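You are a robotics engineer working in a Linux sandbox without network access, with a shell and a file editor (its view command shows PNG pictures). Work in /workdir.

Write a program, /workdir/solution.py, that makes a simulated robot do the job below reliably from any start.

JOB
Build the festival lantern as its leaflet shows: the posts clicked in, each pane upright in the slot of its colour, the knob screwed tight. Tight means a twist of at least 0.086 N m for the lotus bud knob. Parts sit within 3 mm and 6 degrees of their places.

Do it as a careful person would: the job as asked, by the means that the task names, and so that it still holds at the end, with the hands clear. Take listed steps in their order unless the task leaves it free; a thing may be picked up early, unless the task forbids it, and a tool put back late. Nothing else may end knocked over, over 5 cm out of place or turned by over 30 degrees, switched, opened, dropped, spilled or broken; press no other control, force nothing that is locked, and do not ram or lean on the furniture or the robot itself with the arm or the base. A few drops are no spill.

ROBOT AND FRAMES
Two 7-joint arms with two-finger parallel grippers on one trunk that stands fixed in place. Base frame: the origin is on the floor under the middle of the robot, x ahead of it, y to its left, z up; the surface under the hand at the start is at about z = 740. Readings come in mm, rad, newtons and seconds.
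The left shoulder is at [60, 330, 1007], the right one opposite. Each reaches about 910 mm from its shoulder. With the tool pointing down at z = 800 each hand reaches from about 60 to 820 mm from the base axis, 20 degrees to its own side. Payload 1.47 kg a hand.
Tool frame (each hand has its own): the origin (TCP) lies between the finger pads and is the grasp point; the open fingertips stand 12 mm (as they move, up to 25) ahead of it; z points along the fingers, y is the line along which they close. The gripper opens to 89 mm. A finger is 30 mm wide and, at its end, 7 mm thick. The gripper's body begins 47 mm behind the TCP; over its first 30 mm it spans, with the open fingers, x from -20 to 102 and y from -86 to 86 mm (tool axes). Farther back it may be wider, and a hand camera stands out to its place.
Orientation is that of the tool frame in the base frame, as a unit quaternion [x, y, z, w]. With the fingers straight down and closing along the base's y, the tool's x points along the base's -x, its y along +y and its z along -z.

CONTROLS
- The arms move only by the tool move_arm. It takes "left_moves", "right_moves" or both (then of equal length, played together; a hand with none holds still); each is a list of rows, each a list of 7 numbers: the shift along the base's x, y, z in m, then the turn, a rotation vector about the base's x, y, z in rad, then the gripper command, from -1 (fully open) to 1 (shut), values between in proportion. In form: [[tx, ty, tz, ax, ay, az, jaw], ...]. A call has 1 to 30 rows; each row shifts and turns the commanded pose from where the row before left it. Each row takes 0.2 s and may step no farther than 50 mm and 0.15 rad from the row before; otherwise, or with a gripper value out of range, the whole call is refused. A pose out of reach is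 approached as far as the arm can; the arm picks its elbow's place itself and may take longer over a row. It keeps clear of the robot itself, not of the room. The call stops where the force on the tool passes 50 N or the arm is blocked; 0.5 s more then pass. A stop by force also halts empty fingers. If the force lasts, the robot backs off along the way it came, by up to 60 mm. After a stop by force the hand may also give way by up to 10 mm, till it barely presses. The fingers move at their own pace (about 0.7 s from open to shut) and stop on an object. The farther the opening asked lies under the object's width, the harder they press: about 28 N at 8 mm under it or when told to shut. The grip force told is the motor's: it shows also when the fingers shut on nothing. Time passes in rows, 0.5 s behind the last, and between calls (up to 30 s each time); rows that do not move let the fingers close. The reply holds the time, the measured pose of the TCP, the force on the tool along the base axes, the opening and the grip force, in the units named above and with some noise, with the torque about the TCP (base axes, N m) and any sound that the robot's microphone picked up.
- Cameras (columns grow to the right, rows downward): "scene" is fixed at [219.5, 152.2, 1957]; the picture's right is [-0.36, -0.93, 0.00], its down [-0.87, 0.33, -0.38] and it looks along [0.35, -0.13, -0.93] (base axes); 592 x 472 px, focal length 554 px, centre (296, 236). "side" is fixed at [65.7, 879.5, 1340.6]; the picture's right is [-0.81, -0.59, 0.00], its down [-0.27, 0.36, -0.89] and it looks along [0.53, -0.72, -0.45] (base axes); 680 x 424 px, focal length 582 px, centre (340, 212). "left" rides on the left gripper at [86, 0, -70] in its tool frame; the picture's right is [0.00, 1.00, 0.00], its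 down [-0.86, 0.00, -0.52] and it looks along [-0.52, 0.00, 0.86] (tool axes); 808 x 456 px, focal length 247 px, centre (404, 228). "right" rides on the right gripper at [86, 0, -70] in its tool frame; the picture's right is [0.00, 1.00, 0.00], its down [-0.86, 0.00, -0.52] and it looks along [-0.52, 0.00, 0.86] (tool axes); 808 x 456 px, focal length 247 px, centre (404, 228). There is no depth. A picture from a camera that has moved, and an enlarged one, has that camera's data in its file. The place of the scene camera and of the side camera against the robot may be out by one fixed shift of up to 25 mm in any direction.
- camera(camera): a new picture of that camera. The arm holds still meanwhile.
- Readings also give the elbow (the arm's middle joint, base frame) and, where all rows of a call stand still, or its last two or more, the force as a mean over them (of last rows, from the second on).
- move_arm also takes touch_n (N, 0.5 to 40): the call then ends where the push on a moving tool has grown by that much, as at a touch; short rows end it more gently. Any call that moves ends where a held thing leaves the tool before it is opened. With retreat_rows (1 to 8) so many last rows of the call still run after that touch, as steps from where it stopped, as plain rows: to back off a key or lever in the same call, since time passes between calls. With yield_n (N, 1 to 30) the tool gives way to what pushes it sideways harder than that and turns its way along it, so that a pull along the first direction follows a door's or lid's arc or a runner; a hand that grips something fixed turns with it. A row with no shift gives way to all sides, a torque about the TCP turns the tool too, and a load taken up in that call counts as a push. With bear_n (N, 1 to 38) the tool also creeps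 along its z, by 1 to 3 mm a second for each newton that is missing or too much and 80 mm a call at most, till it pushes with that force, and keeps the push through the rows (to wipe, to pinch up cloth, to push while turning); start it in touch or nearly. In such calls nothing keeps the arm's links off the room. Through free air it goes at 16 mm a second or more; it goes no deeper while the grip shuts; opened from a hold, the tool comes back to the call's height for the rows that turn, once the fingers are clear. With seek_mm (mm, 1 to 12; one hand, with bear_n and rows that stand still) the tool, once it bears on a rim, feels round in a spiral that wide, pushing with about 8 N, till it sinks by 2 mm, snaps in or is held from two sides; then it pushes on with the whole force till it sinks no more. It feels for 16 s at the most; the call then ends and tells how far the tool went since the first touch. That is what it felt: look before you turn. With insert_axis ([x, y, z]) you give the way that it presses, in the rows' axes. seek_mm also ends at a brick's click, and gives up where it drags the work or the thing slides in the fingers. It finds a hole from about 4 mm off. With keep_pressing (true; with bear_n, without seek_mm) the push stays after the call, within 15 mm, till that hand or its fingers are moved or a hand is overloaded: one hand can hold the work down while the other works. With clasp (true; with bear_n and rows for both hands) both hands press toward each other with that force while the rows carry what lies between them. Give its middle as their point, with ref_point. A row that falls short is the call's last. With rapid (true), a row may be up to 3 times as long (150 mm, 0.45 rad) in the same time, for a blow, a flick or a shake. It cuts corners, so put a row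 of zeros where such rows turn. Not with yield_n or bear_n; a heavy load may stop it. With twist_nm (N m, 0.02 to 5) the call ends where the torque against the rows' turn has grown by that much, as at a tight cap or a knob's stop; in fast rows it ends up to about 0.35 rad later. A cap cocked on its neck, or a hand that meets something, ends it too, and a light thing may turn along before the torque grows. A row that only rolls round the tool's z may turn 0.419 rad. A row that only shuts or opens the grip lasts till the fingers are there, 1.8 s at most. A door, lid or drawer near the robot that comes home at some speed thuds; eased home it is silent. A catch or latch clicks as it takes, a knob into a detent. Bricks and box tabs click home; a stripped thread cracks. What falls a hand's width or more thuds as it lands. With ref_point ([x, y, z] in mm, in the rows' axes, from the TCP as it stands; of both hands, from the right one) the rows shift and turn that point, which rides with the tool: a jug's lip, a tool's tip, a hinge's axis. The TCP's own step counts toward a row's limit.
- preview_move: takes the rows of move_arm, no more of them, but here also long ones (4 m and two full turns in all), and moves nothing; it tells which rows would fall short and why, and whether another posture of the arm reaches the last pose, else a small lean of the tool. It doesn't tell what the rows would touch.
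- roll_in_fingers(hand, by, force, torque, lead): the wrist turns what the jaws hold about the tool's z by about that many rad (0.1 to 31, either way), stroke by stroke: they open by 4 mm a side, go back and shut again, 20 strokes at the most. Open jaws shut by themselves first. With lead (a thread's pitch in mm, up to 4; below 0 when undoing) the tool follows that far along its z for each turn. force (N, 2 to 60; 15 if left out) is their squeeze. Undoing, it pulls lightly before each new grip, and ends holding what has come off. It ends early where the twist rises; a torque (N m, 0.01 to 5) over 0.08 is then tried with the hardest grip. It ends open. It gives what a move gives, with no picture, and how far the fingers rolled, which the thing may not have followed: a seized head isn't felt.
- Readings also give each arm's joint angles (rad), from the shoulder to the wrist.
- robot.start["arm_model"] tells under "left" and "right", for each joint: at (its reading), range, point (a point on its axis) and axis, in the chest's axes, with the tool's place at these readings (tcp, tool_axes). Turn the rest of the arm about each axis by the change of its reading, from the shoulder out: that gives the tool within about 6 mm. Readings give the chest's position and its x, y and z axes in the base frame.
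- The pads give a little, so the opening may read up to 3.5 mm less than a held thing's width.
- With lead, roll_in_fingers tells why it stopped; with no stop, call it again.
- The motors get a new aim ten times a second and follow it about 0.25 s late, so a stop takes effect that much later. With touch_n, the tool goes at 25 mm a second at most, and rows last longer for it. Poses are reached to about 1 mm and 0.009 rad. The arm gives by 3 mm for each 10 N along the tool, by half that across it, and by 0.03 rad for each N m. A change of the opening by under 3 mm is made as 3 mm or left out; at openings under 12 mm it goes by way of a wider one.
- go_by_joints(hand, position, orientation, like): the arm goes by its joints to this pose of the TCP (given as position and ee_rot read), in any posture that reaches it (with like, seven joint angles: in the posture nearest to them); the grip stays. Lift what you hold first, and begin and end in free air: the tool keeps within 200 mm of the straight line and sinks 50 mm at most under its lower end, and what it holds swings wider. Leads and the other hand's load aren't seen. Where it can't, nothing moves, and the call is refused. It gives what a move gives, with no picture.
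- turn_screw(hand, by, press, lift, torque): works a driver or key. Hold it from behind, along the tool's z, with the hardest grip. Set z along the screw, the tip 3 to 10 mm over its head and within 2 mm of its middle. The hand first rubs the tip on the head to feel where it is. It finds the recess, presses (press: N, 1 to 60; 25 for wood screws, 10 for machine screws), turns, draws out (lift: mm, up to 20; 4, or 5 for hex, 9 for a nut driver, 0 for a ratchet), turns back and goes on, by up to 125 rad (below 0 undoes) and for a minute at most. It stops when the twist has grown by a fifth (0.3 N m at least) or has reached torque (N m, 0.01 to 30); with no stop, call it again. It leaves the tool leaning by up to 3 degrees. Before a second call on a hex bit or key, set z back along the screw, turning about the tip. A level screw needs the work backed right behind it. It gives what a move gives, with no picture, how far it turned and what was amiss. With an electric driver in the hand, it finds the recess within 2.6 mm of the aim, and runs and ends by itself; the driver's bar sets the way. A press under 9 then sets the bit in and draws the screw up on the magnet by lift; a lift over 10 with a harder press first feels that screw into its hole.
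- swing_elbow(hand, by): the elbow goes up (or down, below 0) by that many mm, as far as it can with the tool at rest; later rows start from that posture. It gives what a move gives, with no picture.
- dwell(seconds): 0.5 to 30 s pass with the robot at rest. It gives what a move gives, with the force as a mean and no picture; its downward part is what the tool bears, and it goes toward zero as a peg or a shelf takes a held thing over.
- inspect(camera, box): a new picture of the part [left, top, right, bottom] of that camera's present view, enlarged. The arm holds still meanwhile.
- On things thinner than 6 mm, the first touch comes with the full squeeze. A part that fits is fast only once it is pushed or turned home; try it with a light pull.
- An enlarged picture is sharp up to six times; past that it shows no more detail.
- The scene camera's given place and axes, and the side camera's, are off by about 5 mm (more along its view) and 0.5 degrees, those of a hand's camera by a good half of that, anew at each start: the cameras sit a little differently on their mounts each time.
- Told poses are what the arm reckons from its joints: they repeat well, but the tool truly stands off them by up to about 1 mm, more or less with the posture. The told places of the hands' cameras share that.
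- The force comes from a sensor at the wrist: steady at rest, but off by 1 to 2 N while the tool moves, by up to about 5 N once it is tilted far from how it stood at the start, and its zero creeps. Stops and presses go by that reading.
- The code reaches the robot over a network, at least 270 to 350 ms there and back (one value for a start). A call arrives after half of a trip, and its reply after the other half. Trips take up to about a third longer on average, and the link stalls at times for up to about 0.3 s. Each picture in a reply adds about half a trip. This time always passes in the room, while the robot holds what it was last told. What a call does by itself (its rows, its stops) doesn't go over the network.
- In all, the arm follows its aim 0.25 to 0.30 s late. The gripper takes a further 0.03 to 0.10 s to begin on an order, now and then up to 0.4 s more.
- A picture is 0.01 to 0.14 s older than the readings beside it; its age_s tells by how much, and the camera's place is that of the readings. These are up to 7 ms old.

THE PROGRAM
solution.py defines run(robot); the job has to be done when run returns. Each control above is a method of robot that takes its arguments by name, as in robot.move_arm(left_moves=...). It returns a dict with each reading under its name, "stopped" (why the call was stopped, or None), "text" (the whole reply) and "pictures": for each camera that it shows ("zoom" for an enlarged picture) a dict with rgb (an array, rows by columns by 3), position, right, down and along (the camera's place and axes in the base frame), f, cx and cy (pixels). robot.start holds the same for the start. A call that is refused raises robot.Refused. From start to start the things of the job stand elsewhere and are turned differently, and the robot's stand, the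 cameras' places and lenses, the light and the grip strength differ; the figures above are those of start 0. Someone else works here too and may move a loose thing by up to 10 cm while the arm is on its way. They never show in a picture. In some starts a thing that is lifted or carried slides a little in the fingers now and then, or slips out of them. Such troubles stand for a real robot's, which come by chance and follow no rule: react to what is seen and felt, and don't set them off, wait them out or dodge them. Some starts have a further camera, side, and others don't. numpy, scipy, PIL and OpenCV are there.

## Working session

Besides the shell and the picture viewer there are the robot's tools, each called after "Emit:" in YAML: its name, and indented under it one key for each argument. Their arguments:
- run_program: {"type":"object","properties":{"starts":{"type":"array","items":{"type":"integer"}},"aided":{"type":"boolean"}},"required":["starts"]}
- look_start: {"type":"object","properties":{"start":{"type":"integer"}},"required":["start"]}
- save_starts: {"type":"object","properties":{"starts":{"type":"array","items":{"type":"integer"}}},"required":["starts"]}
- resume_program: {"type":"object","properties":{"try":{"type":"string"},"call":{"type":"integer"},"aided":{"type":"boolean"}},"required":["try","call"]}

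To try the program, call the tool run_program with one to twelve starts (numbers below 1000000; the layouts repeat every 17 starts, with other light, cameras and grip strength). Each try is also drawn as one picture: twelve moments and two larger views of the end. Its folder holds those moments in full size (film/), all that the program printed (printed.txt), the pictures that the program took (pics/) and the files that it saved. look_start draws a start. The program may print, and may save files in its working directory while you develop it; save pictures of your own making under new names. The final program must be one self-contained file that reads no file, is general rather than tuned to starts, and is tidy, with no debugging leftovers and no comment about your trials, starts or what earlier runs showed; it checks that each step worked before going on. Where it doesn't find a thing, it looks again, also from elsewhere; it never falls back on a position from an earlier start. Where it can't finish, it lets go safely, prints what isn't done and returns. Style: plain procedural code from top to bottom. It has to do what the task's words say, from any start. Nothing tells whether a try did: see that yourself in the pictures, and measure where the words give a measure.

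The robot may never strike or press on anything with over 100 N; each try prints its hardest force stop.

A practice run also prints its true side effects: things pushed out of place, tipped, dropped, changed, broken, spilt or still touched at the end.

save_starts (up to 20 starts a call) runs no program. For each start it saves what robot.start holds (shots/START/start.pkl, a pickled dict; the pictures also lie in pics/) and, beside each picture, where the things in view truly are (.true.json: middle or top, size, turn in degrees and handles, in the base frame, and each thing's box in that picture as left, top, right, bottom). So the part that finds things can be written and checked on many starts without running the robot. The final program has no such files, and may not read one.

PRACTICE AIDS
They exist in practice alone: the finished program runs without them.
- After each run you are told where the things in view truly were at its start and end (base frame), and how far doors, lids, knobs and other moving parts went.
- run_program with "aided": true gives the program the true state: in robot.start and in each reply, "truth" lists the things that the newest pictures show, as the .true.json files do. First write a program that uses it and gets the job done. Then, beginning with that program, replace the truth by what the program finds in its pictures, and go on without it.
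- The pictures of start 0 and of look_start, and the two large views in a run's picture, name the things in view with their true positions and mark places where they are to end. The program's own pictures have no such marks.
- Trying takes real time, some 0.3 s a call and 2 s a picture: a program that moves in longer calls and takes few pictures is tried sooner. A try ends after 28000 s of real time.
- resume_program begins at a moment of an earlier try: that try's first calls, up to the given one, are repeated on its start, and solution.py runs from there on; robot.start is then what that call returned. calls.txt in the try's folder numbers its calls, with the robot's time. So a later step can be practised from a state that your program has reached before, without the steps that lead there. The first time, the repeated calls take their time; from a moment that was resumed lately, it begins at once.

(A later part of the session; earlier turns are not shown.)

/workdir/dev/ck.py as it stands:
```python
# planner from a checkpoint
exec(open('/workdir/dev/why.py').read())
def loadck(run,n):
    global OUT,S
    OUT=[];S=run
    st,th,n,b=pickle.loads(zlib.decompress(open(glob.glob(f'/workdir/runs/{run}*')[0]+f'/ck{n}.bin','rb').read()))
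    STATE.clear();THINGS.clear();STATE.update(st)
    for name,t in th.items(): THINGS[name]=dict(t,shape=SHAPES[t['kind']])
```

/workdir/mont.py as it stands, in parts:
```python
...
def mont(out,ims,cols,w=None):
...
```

```bash
cd /workdir && ls runs/039_start74/pics | grep png | tr '\n' ' ' | cut -c1-6000; cat mont.py | head -30; cat mk.sh; grep -n "def screw" -A75 src/80_handle.py
```

```text
000_left.png 000_right.png 000_scene.png 000_side.png 004_scene.png 005_zoom.png 006_zoom.png 007_zoom.png 008_zoom.png 010_zoom.png 011_zoom.png 012_zoom.png 013_zoom.png 015_zoom.png 016_zoom.png 017_zoom.png 022_zoom.png 025_zoom.png 029_zoom.png 033_zoom.png 040_zoom.png 044_zoom.png 048_zoom.png 052_zoom.png 056_scene.png 057_zoom.png 058_zoom.png 059_zoom.png 060_scene.png 064_zoom.png 078_zoom.png 079_scene.png 088_zoom.png 101_right.png 102_zoom.png 103_zoom.png 1049_scene.png 1050_zoom.png 1051_zoom.png 1054_zoom.png 1055_zoom.png 1057_zoom.png 1059_zoom.png 105_right.png 1062_zoom.png 1065_zoom.png 1068_zoom.png 106_zoom.png 1072_zoom.png 1073_left.png 1074_scene.png 1075_side.png 1076_zoom.png 1077_scene.png 1079_zoom.png 1080_zoom.png 1082_zoom.png 1085_zoom.png 1089_zoom.png 1093_zoom.png 1095_zoom.png 1097_scene.png 1098_zoom.png 1099_zoom.png 1100_zoom.png 1103_zoom.png 1105_zoom.png 1107_zoom.png 1112_zoom.png 1118_zoom.png 1122_zoom.png 1134_zoom.png 1135_scene.png 1137_zoom.png 1142_scene.png 1145_zoom.png 1150_scene.png 1152_zoom.png 1157_scene.png 1159_zoom.png 1164_scene.png 1166_zoom.png 1171_scene.png 1173_zoom.png 1178_scene.png 1180_zoom.png 1185_scene.png 1187_zoom.png 123_zoom.png 124_zoom.png 125_scene.png 133_zoom.png 148_right.png 149_zoom.png 150_zoom.png 152_right.png 153_zoom.png 167_zoom.png 168_zoom.png 169_scene.png 176_zoom.png 185_zoom.png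 186_scene.png 187_scene.png 190_zoom.png 200_left.png 201_zoom.png 202_zoom.png 204_left.png 205_zoom.png 226_zoom.png 227_zoom.png 228_scene.png 232_zoom.png 241_left.png 242_zoom.png 243_zoom.png 245_left.png 246_zoom.png 265_zoom.png 266_zoom.png 267_scene.png 270_zoom.png 280_left.png 281_zoom.png 282_zoom.png 284_left.png 285_zoom.png 302_zoom.png 303_zoom.png 304_scene.png 308_zoom.png 319_left.png 320_zoom.png 321_zoom.png 323_left.png 324_zoom.png 351_zoom.png 352_zoom.png 353_scene.png 357_zoom.png 367_scene.png 369_zoom.png 370_zoom.png 372_zoom.png 374_zoom.png 376_zoom.png 381_zoom.png 385_zoom.png 391_zoom.png 400_zoom.png 401_right.png 417_left.png 418_zoom.png 419_zoom.png 421_left.png 422_zoom.png 441_zoom.png 442_zoom.png 443_scene.png 447_zoom.png 455_left.png 456_zoom.png 457_zoom.png 460_left.png 461_zoom.png 477_zoom.png 478_zoom.png 479_scene.png 484_zoom.png 489_zoom.png 493_right.png 494_zoom.png 495_zoom.png 499_right.png 500_zoom.png 517_zoom.png 520_zoom.png 521_zoom.png 522_scene.png 525_zoom.png 533_right.png 534_zoom.png 535_zoom.png 538_right.png 539_zoom.png 555_zoom.png 561_zoom.png 564_zoom.png 565_zoom.png 566_scene.png 569_zoom.png 577_right.png 578_zoom.png 579_zoom.png 581_right.png 582_zoom.png 598_zoom.png 601_zoom.png 602_zoom.png 603_scene.png 608_zoom.png 616_right.png 617_zoom.png 618_zoom.png 620_right.png 621_zoom.png 638_zoom.png 641_zoom.png 642_zoom.png 643_scene.png 647_zoom.png 658_right.png 659_zoom.png 660_zoom.png 663_right.png 664_zoom.png 679_zoom.png 682_zoom.png 683_zoom.png 684_scene.png 687_zoom.png 694_right.png 695_zoom.png 696_zoom.png 699_right.png 700_zoom.png 714_zoom.png 721_zoom.png 724_zoom.png 725_zoom.png 726_scene.png 729_zoom.png 730_zoom.png 731_zoom.png 734_zoom.png 741_zoom.png 744_zoom.png 745_zoom.png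 746_scene.png 747_scene.png 749_zoom.png 750_zoom.png 751_zoom.png 752_scene.png 754_zoom.png 761_left.png 762_zoom.png 763_zoom.png 765_left.png 766_zoom.png 781_zoom.png 782_zoom.png 786_zoom.png 787_zoom.png 789_zoom.png 792_zoom.png 794_zoom.png 797_zoom.png 799_zoom.png 803_scene.png 806_zoom.png 814_right.png 815_zoom.png 816_zoom.png 819_right.png 820_zoom.png 859_right.png 860_zoom.png 861_zoom.png 864_right.png 865_zoom.png 880_zoom.png 881_zoom.png 884_zoom.png 885_zoom.png 887_zoom.png 889_zoom.png 891_zoom.png 894_zoom.png 896_zoom.png 899_scene.png 901_zoom.png 910_right.png 911_zoom.png 912_zoom.png 915_right.png 916_zoom.png 925_right.png 926_zoom.png 927_zoom.png 930_zoom.png 931_zoom.png 937_zoom.png 938_zoom.png 943_zoom.png 944_zoom.png 950_zoom.png 951_zoom.png 954_zoom.png 955_zoom.png 958_zoom.png 959_zoom.png 961_zoom.png 963_zoom.png 965_zoom.png 968_zoom.png 970_zoom.png 976_zoom.png 983_zoom.png 984_zoom.png 
import sys,cv2,numpy as np
def mont(out,ims,cols,w=None):
    ims=[cv2.imread(i) if isinstance(i,str) else i for i in ims]
    if w: ims=[cv2.resize(i,(w,int(i.shape[0]*w/i.shape[1])),interpolation=cv2.INTER_AREA) for i in ims]
    H=max(i.shape[0] for i in ims);W=max(i.shape[1] for i in ims)
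    rows=(len(ims)+cols-1)//cols
    M=np.zeros((rows*H,cols*W,3),np.uint8)
    for k,i in enumerate(ims):
        M[k//cols*H:k//cols*H+i.shape[0],k%cols*W:k%cols*W+i.shape[1]]=i
    cv2.imwrite(out,M)
if __name__=='__main__':
    mont(sys.argv[1],sys.argv[4:],int(sys.argv[2]),int(sys.argv[3]) or None)
#!/bin/bash
# mk.sh [RUN CALL] : dev build with logging; with RUN CALL embeds that checkpoint. env STOP=n stops before the n+1th step
cd /workdir; : > /tmp/ck.py
if [ -n "$1" ]; then echo "CHECKPOINT='$(base64 -w0 $(ls -d runs/$1 runs/$1* 2>/dev/null | head -1)/ck$2.bin)'" > /tmp/ck.py; fi
[ -n "$STOP" ] && echo "STOP_AFTER=$STOP" >> /tmp/ck.py
./build.sh /tmp/ck.py dev/log.py $EXTRA
456:def screw(knob, station):
457-    """Turns the held knob down its thread till it is tight on the roof. After a short first
458-    stroke the hand lets go and sets itself true to the knob."""
459-    hand = knob["host"]
460-    by, height = 0.8, tool_pose(hand)[0][2] - knob["pose"][0][2]
461-    for _ in range(9):
462-        tight = turn_knob(hand, by) and by > 0
463-        set_opening(hand, knob["grip"]["opening"])
464-        if not check_seat(knob, station):
465-            return False
466-        if tight and height_over(knob, station) < 2:
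467-            return True
468-        by = -min(by / 2, 7) if tight else 20
469-        centre_on(knob, hand, height)
470-    return False
471-
472-
473-def unscrew(knob, station):
474-    """Turns the held knob up its thread and lifts it off. False if the hand is left without it."""
475-    hand, grip = knob["host"], knob["grip"]
476-    squeeze, height = STATE["opening"][hand], tool_pose(hand)[0][2] - knob["pose"][0][2]
477-    for _ in range(5):
478-        turn_knob(hand, -20)
479-        if is_gripped(hand, grip):
480-            knob.update(host=hand, lost=False)
481-            STATE["opening"][hand] = squeeze
482-            if go(hand, shifted(tool_pose(hand), station["rise"] * UP), touch_n=6):
483-                return knob["host"] == hand
484-        set_opening(hand, grip["opening"])
485-        if not check_seat(knob, station):
486-            return False
487-        centre_on(knob, hand, height)
488-    return False
489-
490-
491-def stand_free(pane, hand):
492-    """Opens the fingers round a pane, at first only a little. It has play in its slot and may
493-    tip; then it is taken again and set down a little to the other side."""
494-    home, aside = tool_pose(hand), 0.0
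495-    across = home[1][:, 1]
496-    for tries_left in range(11, -1, -1):
497-        for opening in (10.5, 17):
498-            STATE["opening"][hand] = opening
499-            stand_still(hand, 6)
500-        views = [photo(hand, room_round([pane], 10))]
501-        find_lean(pane, views)
502-        fit(views, [in_holder(pane)])
503-        lean = pane["pose"][1][:, 2] @ across
504-        if abs(lean) < 1.4 * DEG or not tries_left:
505-            break
506-        aside = np.clip(aside - math.copysign(0.3, lean), -0.6, 0.6)
507-        set_opening(hand, 0)
508-        for rise in (2.0, -0.3):
509-            go(hand, shifted(home, aside * across + rise * UP))
510-
511-
512-def is_at(thing, station):
513-    return not thing["lost"] and thing["station"] is station and thing["host"] == station["host"]
514-
515-
516-def sits_at(thing, station):
517-    """Whether a thing is known to sit right in a station's seat; a pane may yet lean there."""
518-    off = norm(thing["pose"][0] - seat_pose(station)[0])
519-    return is_at(thing, station) and (off < 4 if thing["kind"] == "pane"
520-                                      else off < 2.5 and lean_of(thing) < 4.5 * DEG)
521-
522-
523-def take_hold(thing, station):
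524-    """Grasps a thing where it is, by a grip that suits its station. Gives the hand, or None."""
525-    here = make_station(None, thing["pose"], 0, 0, 0, steepest=station["steepest"])
526-    cost, *hop = best_hop(thing, here, here, {}, grips_of(thing["kind"]))
527-    if cost == math.inf:
528-        return None
529-    if grasp(thing, *hop[:3]):
530-        return hop[0]
531-    thing["failures"].append((hop[0], hop[1]["cost"]))
```

```bash
cd /workdir && P=runs/039_start74/pics; python3 - <<'E'
import cv2, numpy as np
from mont import mont
P='runs/039_start74/pics/'
def L(n):
    i=cv2.imread(P+n+'.png'); s=400/max(i.shape[:2]); i=cv2.resize(i,None,fx=s,fy=s,interpolation=cv2.INTER_AREA)
    cv2.putText(i,n,(4,16),0,0.55,(255,255,255),2); return i
mont('v/a.png',[L(f'{n}_zoom') for n in (926,927,930,931,937,938,943,944,950,951,954,955,958,959,961,963)],4)
mont('v/b.png',[L(f'{n}_zoom') for n in (965,968,970,976,983,984,1050,1051)]+[L('1049_scene')],3)
E
sed -n 395,455p src/80_handle.py
```

```text
                                   seat_pose(station), station["rise"], grip)
        angle = better if cost < math.inf else angle
        if not (park(other_hand(hand)) and thing["host"] == hand
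                and travel(hand, tool_over(thing, station, angle, station["rise"]))
                and thing["host"] == hand):
            return False
        if station["host"] is None:
            return lower(thing, station)
        watcher = other_hand(hand)
        watchers = [watcher] if watch(watcher, thing, station) else fixed_cameras()
        if thing["host"] == hand and join(thing, station, angle, watchers):
            return True
        if thing["host"] != hand:
            return False
        station["poor views"].append(tool_pose(watcher)[0])
        go(hand, shifted(tool_pose(hand),
                         max(station["rise"] - height_over(thing, station), 0) * UP))
        if thing["host"] != hand or THINGS[station["host"]]["lost"]:
            return False
    return False


def press(post, _station):
    """Pushes the held post straight down, a little harder each time, till it clicks."""
    hand = post["host"]
    (position, axes), aim, free = tool_pose(hand), STATE["aim"][hand], force_on(hand)[2]
    clicked = False
    for _ in range(25):
        push = force_on(hand)[2] - free
        if clicked or push > 45.5 or post["host"] != hand:
            break
        down = min(4.0, (47 - push) / 1.5)
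        moved = go(hand, (vec(*position[:2], tool_pose(hand)[0][2] - down), axes))
        clicked = "snap" in STATE["text"] or "click" in STATE["text"]
        if not moved:
            return clicked
    play(hand, straight(STATE["aim"][hand], (vec(*aim[0][:2], tool_pose(hand)[0][2]), aim[1])))
    return clicked


def check_seat(thing, station):
    """Whether the hands' cameras show a thing at a station, where one of the hands just had it."""
    hands = sorted(HANDS, key=lambda hand: norm(tool_pose(hand)[0] - middle_of(thing)))
    views = [view for view in (photo(hand, room_round([thing], 45)) for hand in hands) if view]
    return fit_seated(thing, station, views)


def turn_knob(hand, by):
    """Rolls the knob along its thread by so many rad, or till it resists; then True."""
    note(STATE["robot"].roll_in_fingers(hand=hand, by=by, force=15, torque=TWIST if by > 0 else 1,
                                        lead=math.copysign(1, by)))
    STATE["aim"][hand] = tool_pose(hand)
    return "torque asked" in str(STATE["stopped"])


def centre_on(knob, hand, height):
    """Sets the open hand true to the knob, so high over its foot."""
    axes = tool_pose(hand)[1]
    go_exactly(hand, (knob["pose"][0] + height * UP, align(axes[:, 2], -UP) @ axes), touch_n=5)
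```

View /workdir/v/a.png

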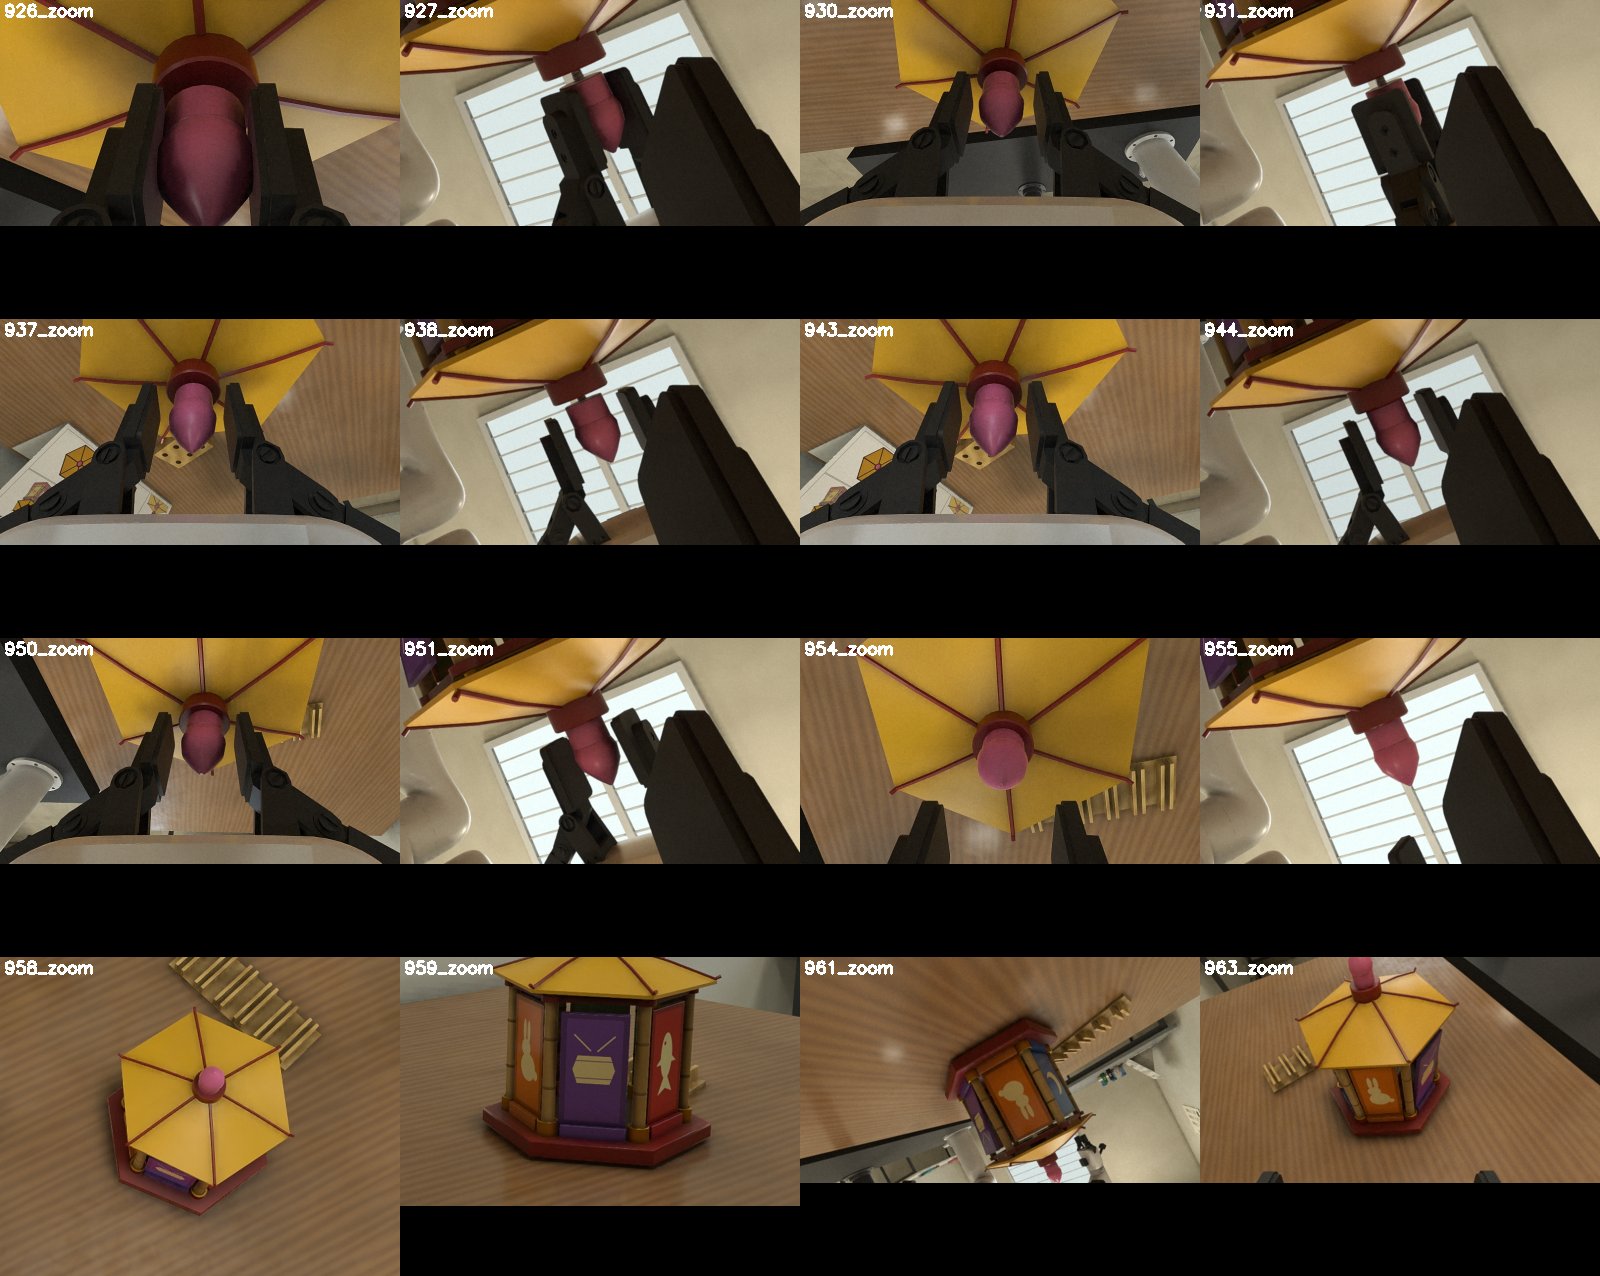

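View /workdir/v/b.png

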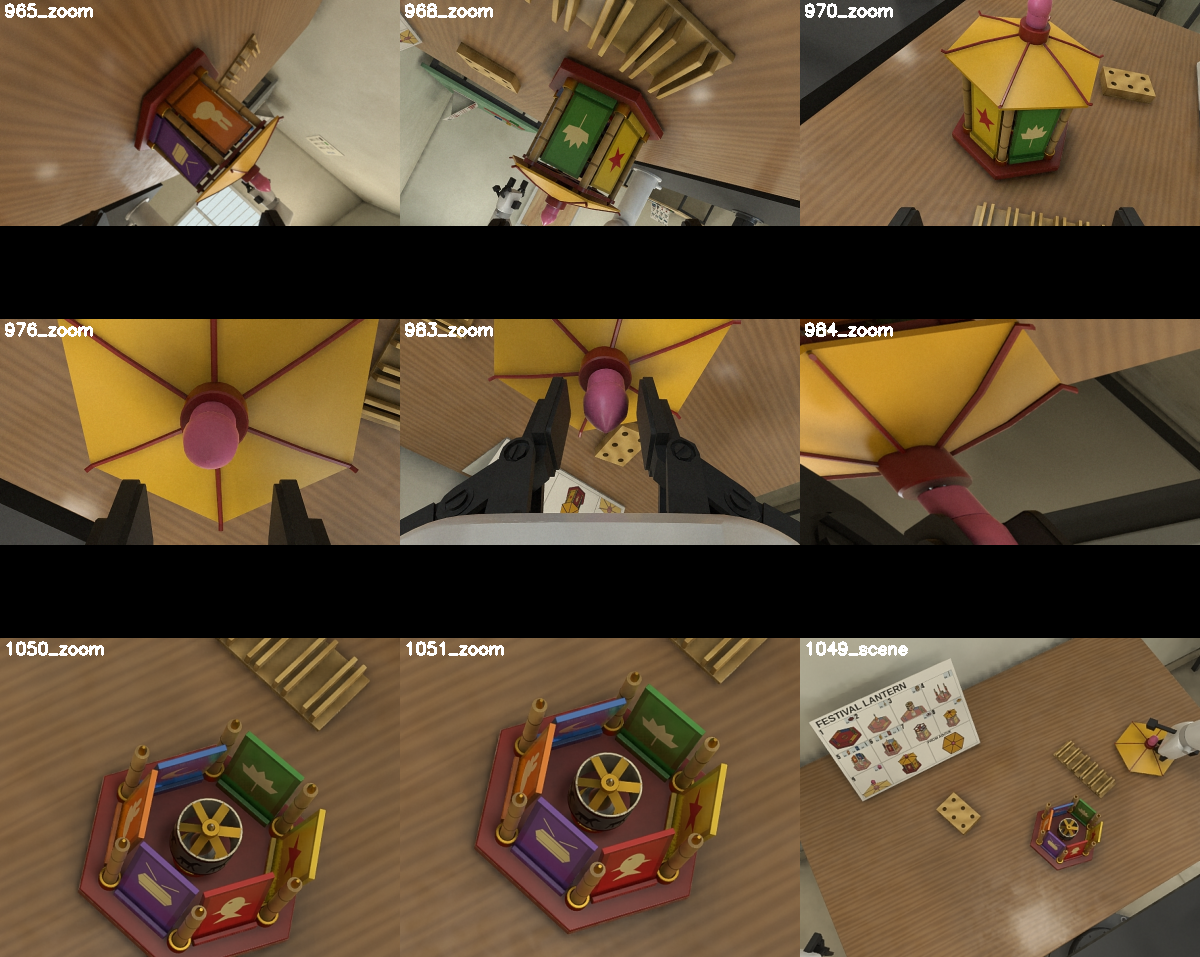

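```bash
cd /workdir && sed -n 1,394p src/80_handle.py
```

```text
# ---------------------------------------------------------------- taking things

def find_again(root, hand, view):
    """Fits a loose thing in a close view; if it is not there, looks for it round about."""
    if view is not None:
        there = settle_on(root, view, [root["pose"]], 10, 0.08)
        if there and evidence(firm_family(root), [view])[0] > 0.75 or settle_anyhow(root, view):
            return True
    for camera in (hand, *fixed_cameras()):
        if find(root, photo(camera), middle_of(root), 150):
            return True
    for member in family(root):
        member["lost"] = True
    return False


def look_at(thing, hand):
    """Measures a thing from the hand that waits by it. False if it is no longer about there."""
    root, before = root_of(thing), middle_of(thing)
    view = photo(hand, room_round([thing], 20 if root is thing else 45))
    if thing["host"] in HANDS:
        return view is not None and fit_held(thing, [view, photo(thing["host"])], [], 2)
    if view and is_askew(thing):
        fit([view], [afloat(thing, 1.5)])
    elif not find_again(root, hand, view) or view is None:
        return False
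    if norm(middle_of(thing) - before) > 12:
        return False
    for rider in riders(root["name"]):
        if rider["kind"] == thing["kind"] and norm(rider["pose"][0] - thing["pose"][0]) < 45:
            find_lean(rider, [view])
    if root is not thing:
        fit([view], [in_holder(thing)], (3, 2, 1.5, 1.0, 0.7))
    elif thing["kind"] == "pane" and not is_askew(thing):
        tell_top(thing, [view])
    if not borne_out([thing], [view]):
        thing.update(host=None, lost=True)
    level_out(root)
    return not thing["lost"]


def centred(pose, thing, grip):
    """A thing's pose in the tool frame after the fingers have shut on it."""
    point = carry(pose, carry(grip["pose"], vec(0, 0, 12)))
    closing = pose[1] @ grip["pose"][1][:, 1]
    if thing["kind"] in ("pane", "base"):
        rotation = align(closing, vec(0, 1, 0))
    else:
        rotation = align(pose[1][:, 2], unit(pose[1][:, 2] * (1, 0, 1)))
    return shifted(pivoted(pose, rotation, point), -point[1] * vec(0, 1, 0))


def let_go(hand, opening):
    """Opens the fingers and draws them back."""
    for thing in riders(hand):
        thing["host"] = None
    set_opening(hand, opening)
    return go(hand, backed(tool_pose(hand)))


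def grasp(thing, hand, grip, angle):
    """Goes to a thing, looks at it and shuts the fingers on it. False if they hold nothing."""
    on_thing = compose((vec(0, 0, 0), spin(angle)), grip["pose"])
    STATE["opening"][hand] = grip["opening"]
    if not ((thing["host"] in HANDS or park(other_hand(hand)))
            and travel(hand, backed(compose(thing["pose"], on_thing)))
            and not thing["lost"] and look_at(thing, hand)):
        return False
    tool = compose(thing["pose"], on_thing)
    if off_goal(hand, backed(tool)) > 25 \
            or hand_gap(obstacles(hand, family(thing)), tool, grip["opening"]) < 0.7:
        return False
    free = force_on(hand)
    if go_exactly(hand, backed(tool, BACK - 5), 1.5) and go(hand, tool, touch_n=5) \
            and go_exactly(hand, tool, touch_n=5) and norm(force_on(hand) - free) < 4:
        set_opening(hand, max(grip["width"] - (5 if thing["kind"] == "drum" else 9), 0))
        if is_gripped(hand, grip):
            planned = thing["pose"][0], thing["pose"][1] @ spin(angle)
            in_hand = centred(compose(invert(tool_pose(hand)), planned), thing, grip)
            thing.update({"host": hand, "lost": False, "grip": grip,
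                          "in hand": (in_hand[0], in_hand[1] @ spin(-angle))})
            return True
    let_go(hand, grip["opening"])
    return False


def stays_put(root, hand):
    """Whether a hand's camera shows that a holder has not come up with what was drawn out of it."""
    view = photo(hand, room_round([root], 20))
    return view is None or settle_on(root, view, [root["pose"]], 5, 0.05) and matches(root, [view])


def draw_out(thing, holder, rise):
    """Draws the held thing up out of its seat. One that leans there would jam, so it is first
    righted by half."""
    hand, (foot, axes) = thing["host"], thing["pose"]
    free = force_on(hand)
    if lean_of(thing) > 2 * DEG:
        righting = align(axes[:, 2], unit(axes[:, 2] + UP))
        go(hand, pivoted(tool_pose(hand), righting, foot), touch_n=6)
    return (go(hand, shifted(tool_pose(hand), rise * UP), touch_n=6)
            and ((free - force_on(hand))[2] < 0.8 or stays_put(root_of(holder), hand)))


def pick_up(thing):
    """Draws the held thing out from under anything and up, till it and the hand are free."""
    hand, width = thing["host"], thing["grip"]["width"]
    start, tree = STATE["aim"][hand], obstacles(hand, family(thing))
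    shift = next((shift for shift in ways_out(thing) if not shift.any() or all(
        hand_gap(tree, shifted(start, share * shift + 2 * UP), width) > 2
        for share in (0.25, 0.5, 0.75, 1))), 0 * UP)
    load = skin_of([thing]) + shift
    rise = next((rise for rise in range(12, 200, 10) if load_gap(tree, load + rise * UP) > 8
                 and hand_gap(tree, shifted(start, shift + rise * UP), width) > 8), 200)
    poses = straight(start, shifted(start, shift + 2 * UP), 5) if shift.any() else []
    return play(hand, poses, touch_n=6) and go(hand, shifted(tool_pose(hand), rise * UP), touch_n=6)


def take(thing, hand, grip, angle):
    """Grasps a thing and draws it free. Where that fails, it is left as it was."""
    host, rise = thing["host"], rise_of(thing)
    if not grasp(thing, hand, grip, angle):
        return False
    start = STATE["aim"][hand]
    if not (draw_out(thing, THINGS[host], rise) if host else pick_up(thing)) \
            and thing["host"] == hand:
        play(hand, straight(STATE["aim"][hand], start, 5), touch_n=8)
        let_go(hand, grip["opening"])
        thing.update(host=host, lost=host is None)
    return thing["host"] == hand


def fetch(thing):
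    """Pinches a fallen thing anyhow and lays it where there is room. False without such a grip."""
    plan = plan_fetch(thing)
    if plan is None:
        return False
    thing["failures"].append(None)
    if take(thing, *plan, 0.0):
        lay_down(thing)
    return True


def shove(thing):
    """Pushes a fallen thing along with the shut fingers, to where it is easier to take."""
    plan = plan_shove(thing)
    if plan is None:
        return
    hand, tool, shift = plan
    STATE["opening"][hand] = 0
    if not (park(other_hand(hand)) and travel(hand, backed(tool))):
        return
    if go_exactly(hand, backed(tool, 15)) and go(hand, tool, touch_n=4):
        play(hand, straight(STATE["aim"][hand], shifted(STATE["aim"][hand], shift), 5), touch_n=4)
        set_pose(thing, shifted(thing["pose"], (tool_pose(hand)[0] - tool[0]) * (0.8, 0.8, 0)))
    go(hand, backed(tool_pose(hand)))
    thing["lost"] = True


def pass_over(thing, station):
    """Passes the held thing from hand to hand till it is in a grip that serves at a station."""
    tried = []
    for _ in range(5):
        giver, held, plan = thing["host"], thing["grip"], plan_passing(thing, station, tried)
        if plan is None:
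            return False
        (meeting, grip, angle), taker = plan, other_hand(giver)
        tried.append(meeting)
        if park(taker) and travel(giver, meeting) and thing["host"] == giver \
                and grasp(thing, taker, grip, angle):
            let_go(giver, held["opening"])
            park(giver)
        if thing["host"] not in HANDS:
            return False
        if thing["host"] == taker and grip["places"] and abs(grip["tilt"]) <= station["steepest"]:
            return True
    return False


def lay_down(thing):
    """Lowers the held thing onto a free part of the table, turned so that it has least far to
    fall, and lets go."""
    hand, shape, ranked = thing["host"], thing["shape"], []
    park(other_hand(hand))
    for spot in free_spots(hand, thing):
        for lean, roll in grid((0, 0.3, 0.6, 0.9), span(2.4, 0.4)):
            axes = tool_axes(heading(spot - shoulder(hand)[:2]), lean) @ spin(roll)
            pose = compose((0 * UP, axes), thing["in hand"])
            tips, body = table_gaps((TABLE * UP, axes), STATE[hand + "_width"])
            low = min(carry(pose, shape["skin"])[:, 2].min(), tips, body - 10)
            x, y, z = carry(pose, shape["middle"])
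            fall = TABLE + z - low - carry(at_rest(thing, pose), shape["middle"])[2]
            ranked.append((fall + 2 * abs(roll) + 4 * lean,
                           (vec(*spot, TABLE + 25) - (x, y, low), axes)))
    for _, tool in sorted(ranked, key=lambda pair: pair[0]):
        easy = postures(hand, [tool, backed(tool)])[1].max() < 0.9
        if thing["host"] != hand or easy and travel(hand, tool):
            break
    if thing["host"] == hand:
        aim = STATE["aim"][hand]
        play(hand, straight(aim, (vec(*aim[0][:2], TABLE + 10), aim[1]), 10), touch_n=3)
        let_go(hand, min(thing["grip"]["opening"] + 10, OPEN))
    thing["lost"] = True


# ---------------------------------------------------------------- watching a joint

def height_over(thing, station):
    return thing["pose"][0][2] - seat_pose(station)[0][2]


def joint_of(station):
    """Points that enclose the place where a thing meets its seat."""
    reach = (-station["size"], station["size"])
    return seat_pose(station)[0] + grid(reach, reach, (-8, 8)) + station["mouth"] * UP


def watch(hand, thing, station):
    """Takes the free hand to where its camera best shows the held thing go into its seat.

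    The holding hand's camera can't tell well how the thing lies between the pads."""
    seat, held = seat_pose(station)[0], tool_pose(thing["host"])
    cloud, height = obstacles(hand).data, height_over(thing, station)
    tree = cKDTree(np.vstack([cloud, cloud - height * UP, cloud + BACK * UP]))
    skin = skin_of([thing])
    skin = np.r_[skin[thinned(len(skin), 30)], joint_of(station) + height * UP]
    lens, others, ranked = lens_of(hand), known_things(family(thing)), []
    for pose, awkward in viewpoints(hand, seat, tree, (230, 320), (930, 1020, 1110), (0.45, 0.85)):
        view = lens_at(lens, pose)
        seen = in_sight(view, np.r_[skin, skin - height * UP], others).reshape(2, -1).mean(1)
        ray = middle_of(thing) - height * UP - view["told"][0]
        merit = seen[0] * (0.3 + seen[1]) * (0.4 + abs(unit(ray) @ held[1][:, 1]))
        if seen[0] > 0.4:
            tried = sum(norm(pose[0] - spot) < 120 for spot in station["poor views"])
            ranked.append((norm(ray) / 1500 + 0.4 * awkward + 0.5 * tried - merit, pose))
    return go_and_look(hand, ranked, tree)


def in_fingers(thing, give):
    """A held thing, free to slide and turn on the pads, as fit takes it."""
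    twist = 3 if thing["kind"] in ("frame", "roof") else 1
    return thing, pivot_of(thing), freedom(give * vec(1.5, 0.3, 1.5), give * vec(0.5, 2.5, twist),
                                           tool_pose(thing["host"])[1])


def find_twist(thing, views):
    """Turns a six-sided thing that is held by its hub as the views show it best."""
    if thing["shape"]["fold"] == 6:
        turns = np.outer(span(30 * DEG, DEG), thing["pose"][1][:, 2])
        scores = sum(sweep(thing, view, np.zeros((1, 3)), turns, 2.0, 150, 250) for view in views)
        set_pose(thing, pivoted(thing["pose"], turn(turns[scores.argmax()]), pivot_of(thing)))


def fit_held(thing, views, roots, sideways):
    """Fits a held thing along with things on the table. False if the views don't bear it out.

    The last so many views show it from the side; only they can tell if it slid in the fingers."""
    start, fits = thing["pose"], []
    for slid in (False, True) if sideways else (False,):
        set_pose(thing, start)
        if slid:
            find_twist(thing, views)
            search(thing, views[-sideways:], 28, 0.6)
        fit(views, [in_fingers(thing, 1.0 if sideways else 0.1)]
            + [resting(root, 2.0) for root in roots])
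        fits.append((merit_of(thing, views) - 0.03 * slid, [view["error"] for view in views],
                     [member["pose"] for member in (thing, *roots)]))
    _, errors, poses = max(fits, key=lambda row: row[0])
    for view, error in zip(views, errors):
        view["error"] = error
    for member, pose in zip((thing, *roots), poses):
        set_pose(member, pose)
    if not matches(thing, views):
        set_pose(thing, start)
        return False
    sunk = start[0][2] - thing["pose"][0][2]
    common = sum(TABLE - root["pose"][0][2] for root in roots)
    set_pose(thing, shifted(thing["pose"], (sunk if abs(sunk - common) < 1.2 else common) * UP))
    thing["in hand"] = compose(invert(tool_pose(thing["host"])), thing["pose"])
    return True


def look_at_joint(thing, station, watchers):
    """Measures the held thing and what it goes into, in the same pictures. False if either is
    not as it should be."""
    hand, root = thing["host"], root_of(THINGS[station["host"]])
    own = [view for view in (photo(hand), photo(hand, joint_of(station))) if view]
    across = [photo(camera, np.r_[room_round([thing], 35), joint_of(station)])
              for camera in watchers]
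    views = own + [view for view in across if view]
    set_pose(root, at_rest(root, root["pose"]))
    start = root["pose"]
    held = fit_held(thing, views, [root], len(views) - len(own))
    if watchers and not matches(root, views):
        set_pose(root, start)
        search(root, views, 8, 0.05)
        held = fit_held(thing, views, [root], len(views) - len(own))
    pose, stands = root["pose"], matches(root, views)
    if not stands:
        stands = find_again(root, hand, None) and norm(root["pose"][0] - pose[0]) < 1.5
        if stands:
            set_pose(root, pose)
    level_out(root)
    return held and stands


def matches(thing, views):
    """Whether each view that shows enough of a thing has its edges where they should be."""
    found = [evidence(firm_family(thing), [view]) for view in views]
    return all(count < 40 or edges > 0.6 for edges, _, count in found)


# ---------------------------------------------------------------- joining things

def tool_over(thing, station, angle, height):
    """The tool's pose that has the held thing so high over its seat."""
    position, axes = seat_pose(station)
    return compose((position + height * UP, axes @ spin(angle)), invert(thing["in hand"]))


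def off_line(thing, station, goal):
    """How far aside the held thing's joint is from where it would be with the tool at the goal."""
    joint = seat_pose(station)[0] + (height_over(thing, station) + station["foot"]) * UP
    change = compose(goal, invert(tool_pose(thing["host"])))
    twist = abs(turn_of(change[1])[2]) * station["size"] if thing["shape"]["fold"] else 0
    return norm((carry(change, joint) - joint)[:2]) + 0.5 * twist


def enter(thing, station, angle, aside, free):
    """Eases the held thing into the mouth of its seat in small steps, each of which also
    corrects it sideways. False if it meets the rim."""
    hand, entry, height = thing["host"], station["entry"], height_over(thing, station)
    for step in range(20):
        goal = shifted(tool_over(thing, station, angle, height), aside)
        waiting = 0.6 < height - entry < 3.2 and step < 10 and off_line(thing, station, goal) > 0.35
        down = 0.3 if waiting else min(2.0, max(1.3, height - entry - 2.5))
        go(hand, shifted(eased(hand, goal), -down * UP))
        if thing["host"] != hand:
            return False
        height = height_over(thing, station)
        if height < max(entry - 3, station["short"]) or (force_on(hand) - free)[2] > 2.5:
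            break
    return height < max(entry - 2, station["short"])


def lower(thing, station):
    """Lowers the held thing till it meets something, and harder if it sticks on the way in.
    False if it does not get to its seat."""
    hand = thing["host"]
    for push in (3, 5, 8):
        drop, aim = height_over(thing, station) + 8, STATE["aim"][hand]
        play(hand, straight(aim, shifted(aim, -drop * UP), 2.0), touch_n=push)
        if thing["host"] != hand or height_over(thing, station) < station["short"]:
            return thing["host"] == hand
    return False


def insert(thing, station, angle):
    """Brings the held thing down from over its seat and in. Where it meets the rim, it is
    lifted and tried a little aside, best the way that the rim pushed it."""
    hand, aside = thing["host"], 0 * UP
    go_exactly(hand, tool_over(thing, station, angle, height_over(thing, station)), 1.5)
    free = force_on(hand)
    if not (go(hand, tool_over(thing, station, angle, station["entry"] + 7), touch_n=5)
            and thing["host"] == hand and look_at_joint(thing, station, [])):
        return False
    for guess in ring_of(1.0, 0, 5)[[0, 2, 4, 1, 3]]:
        if enter(thing, station, angle, aside, free):
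            return lower(thing, station)
        push = (force_on(hand) - free) * (1, 1, 0)
        aside = aside + 0.8 * unit(push) if norm(push) > 1 else seat_pose(station)[1] @ guess
        go(hand, shifted(tool_pose(hand), 4 * UP))
        if thing["host"] != hand or norm(force_on(hand) - free) > 3:
            break
    return False


def join(thing, station, angle, watchers):
    """Measures the held thing over its seat and lowers it in. The knob goes only a little way
    down its stud, so it is looked at once more."""
    seat = seat_pose(station)[0]
    if not (look_at_joint(thing, station, watchers) and norm(seat_pose(station)[0] - seat) < 12
            and insert(thing, station, angle)):
        return False
    return thing["kind"] != "knob" or (look_at_joint(thing, station, watchers)
                                       and height_over(thing, station) < station["short"])


def put(thing, station, angle):
    """Carries the held thing to a station and lowers it in. It is still held when this ends."""
    hand = thing["host"]
    for _ in range(3):
        grip = dict(thing["grip"], pose=invert(thing["in hand"]))
        cost, better = best_stance(hand, obstacles(hand, family(thing), parked=True), thing,
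```

```bash
cd /workdir && python3 - <<'E'
import cv2, numpy as np
from mont import mont
P='runs/039_start74/pics/'
def L(n):
    i=cv2.imread(P+n+'.png'); s=400/max(i.shape[:2]); i=cv2.resize(i,None,fx=s,fy=s,interpolation=cv2.INTER_AREA)
    cv2.putText(i,n,(4,16),0,0.55,(255,255,255),2); return i
mont('v/a.png',[L(f'{n}_zoom') for n in (749,750,751,786,787,789,792,794,797,799,884,885,887,889,891,894,896,958,959,965)],4)
E
```

```text
(no output)
```

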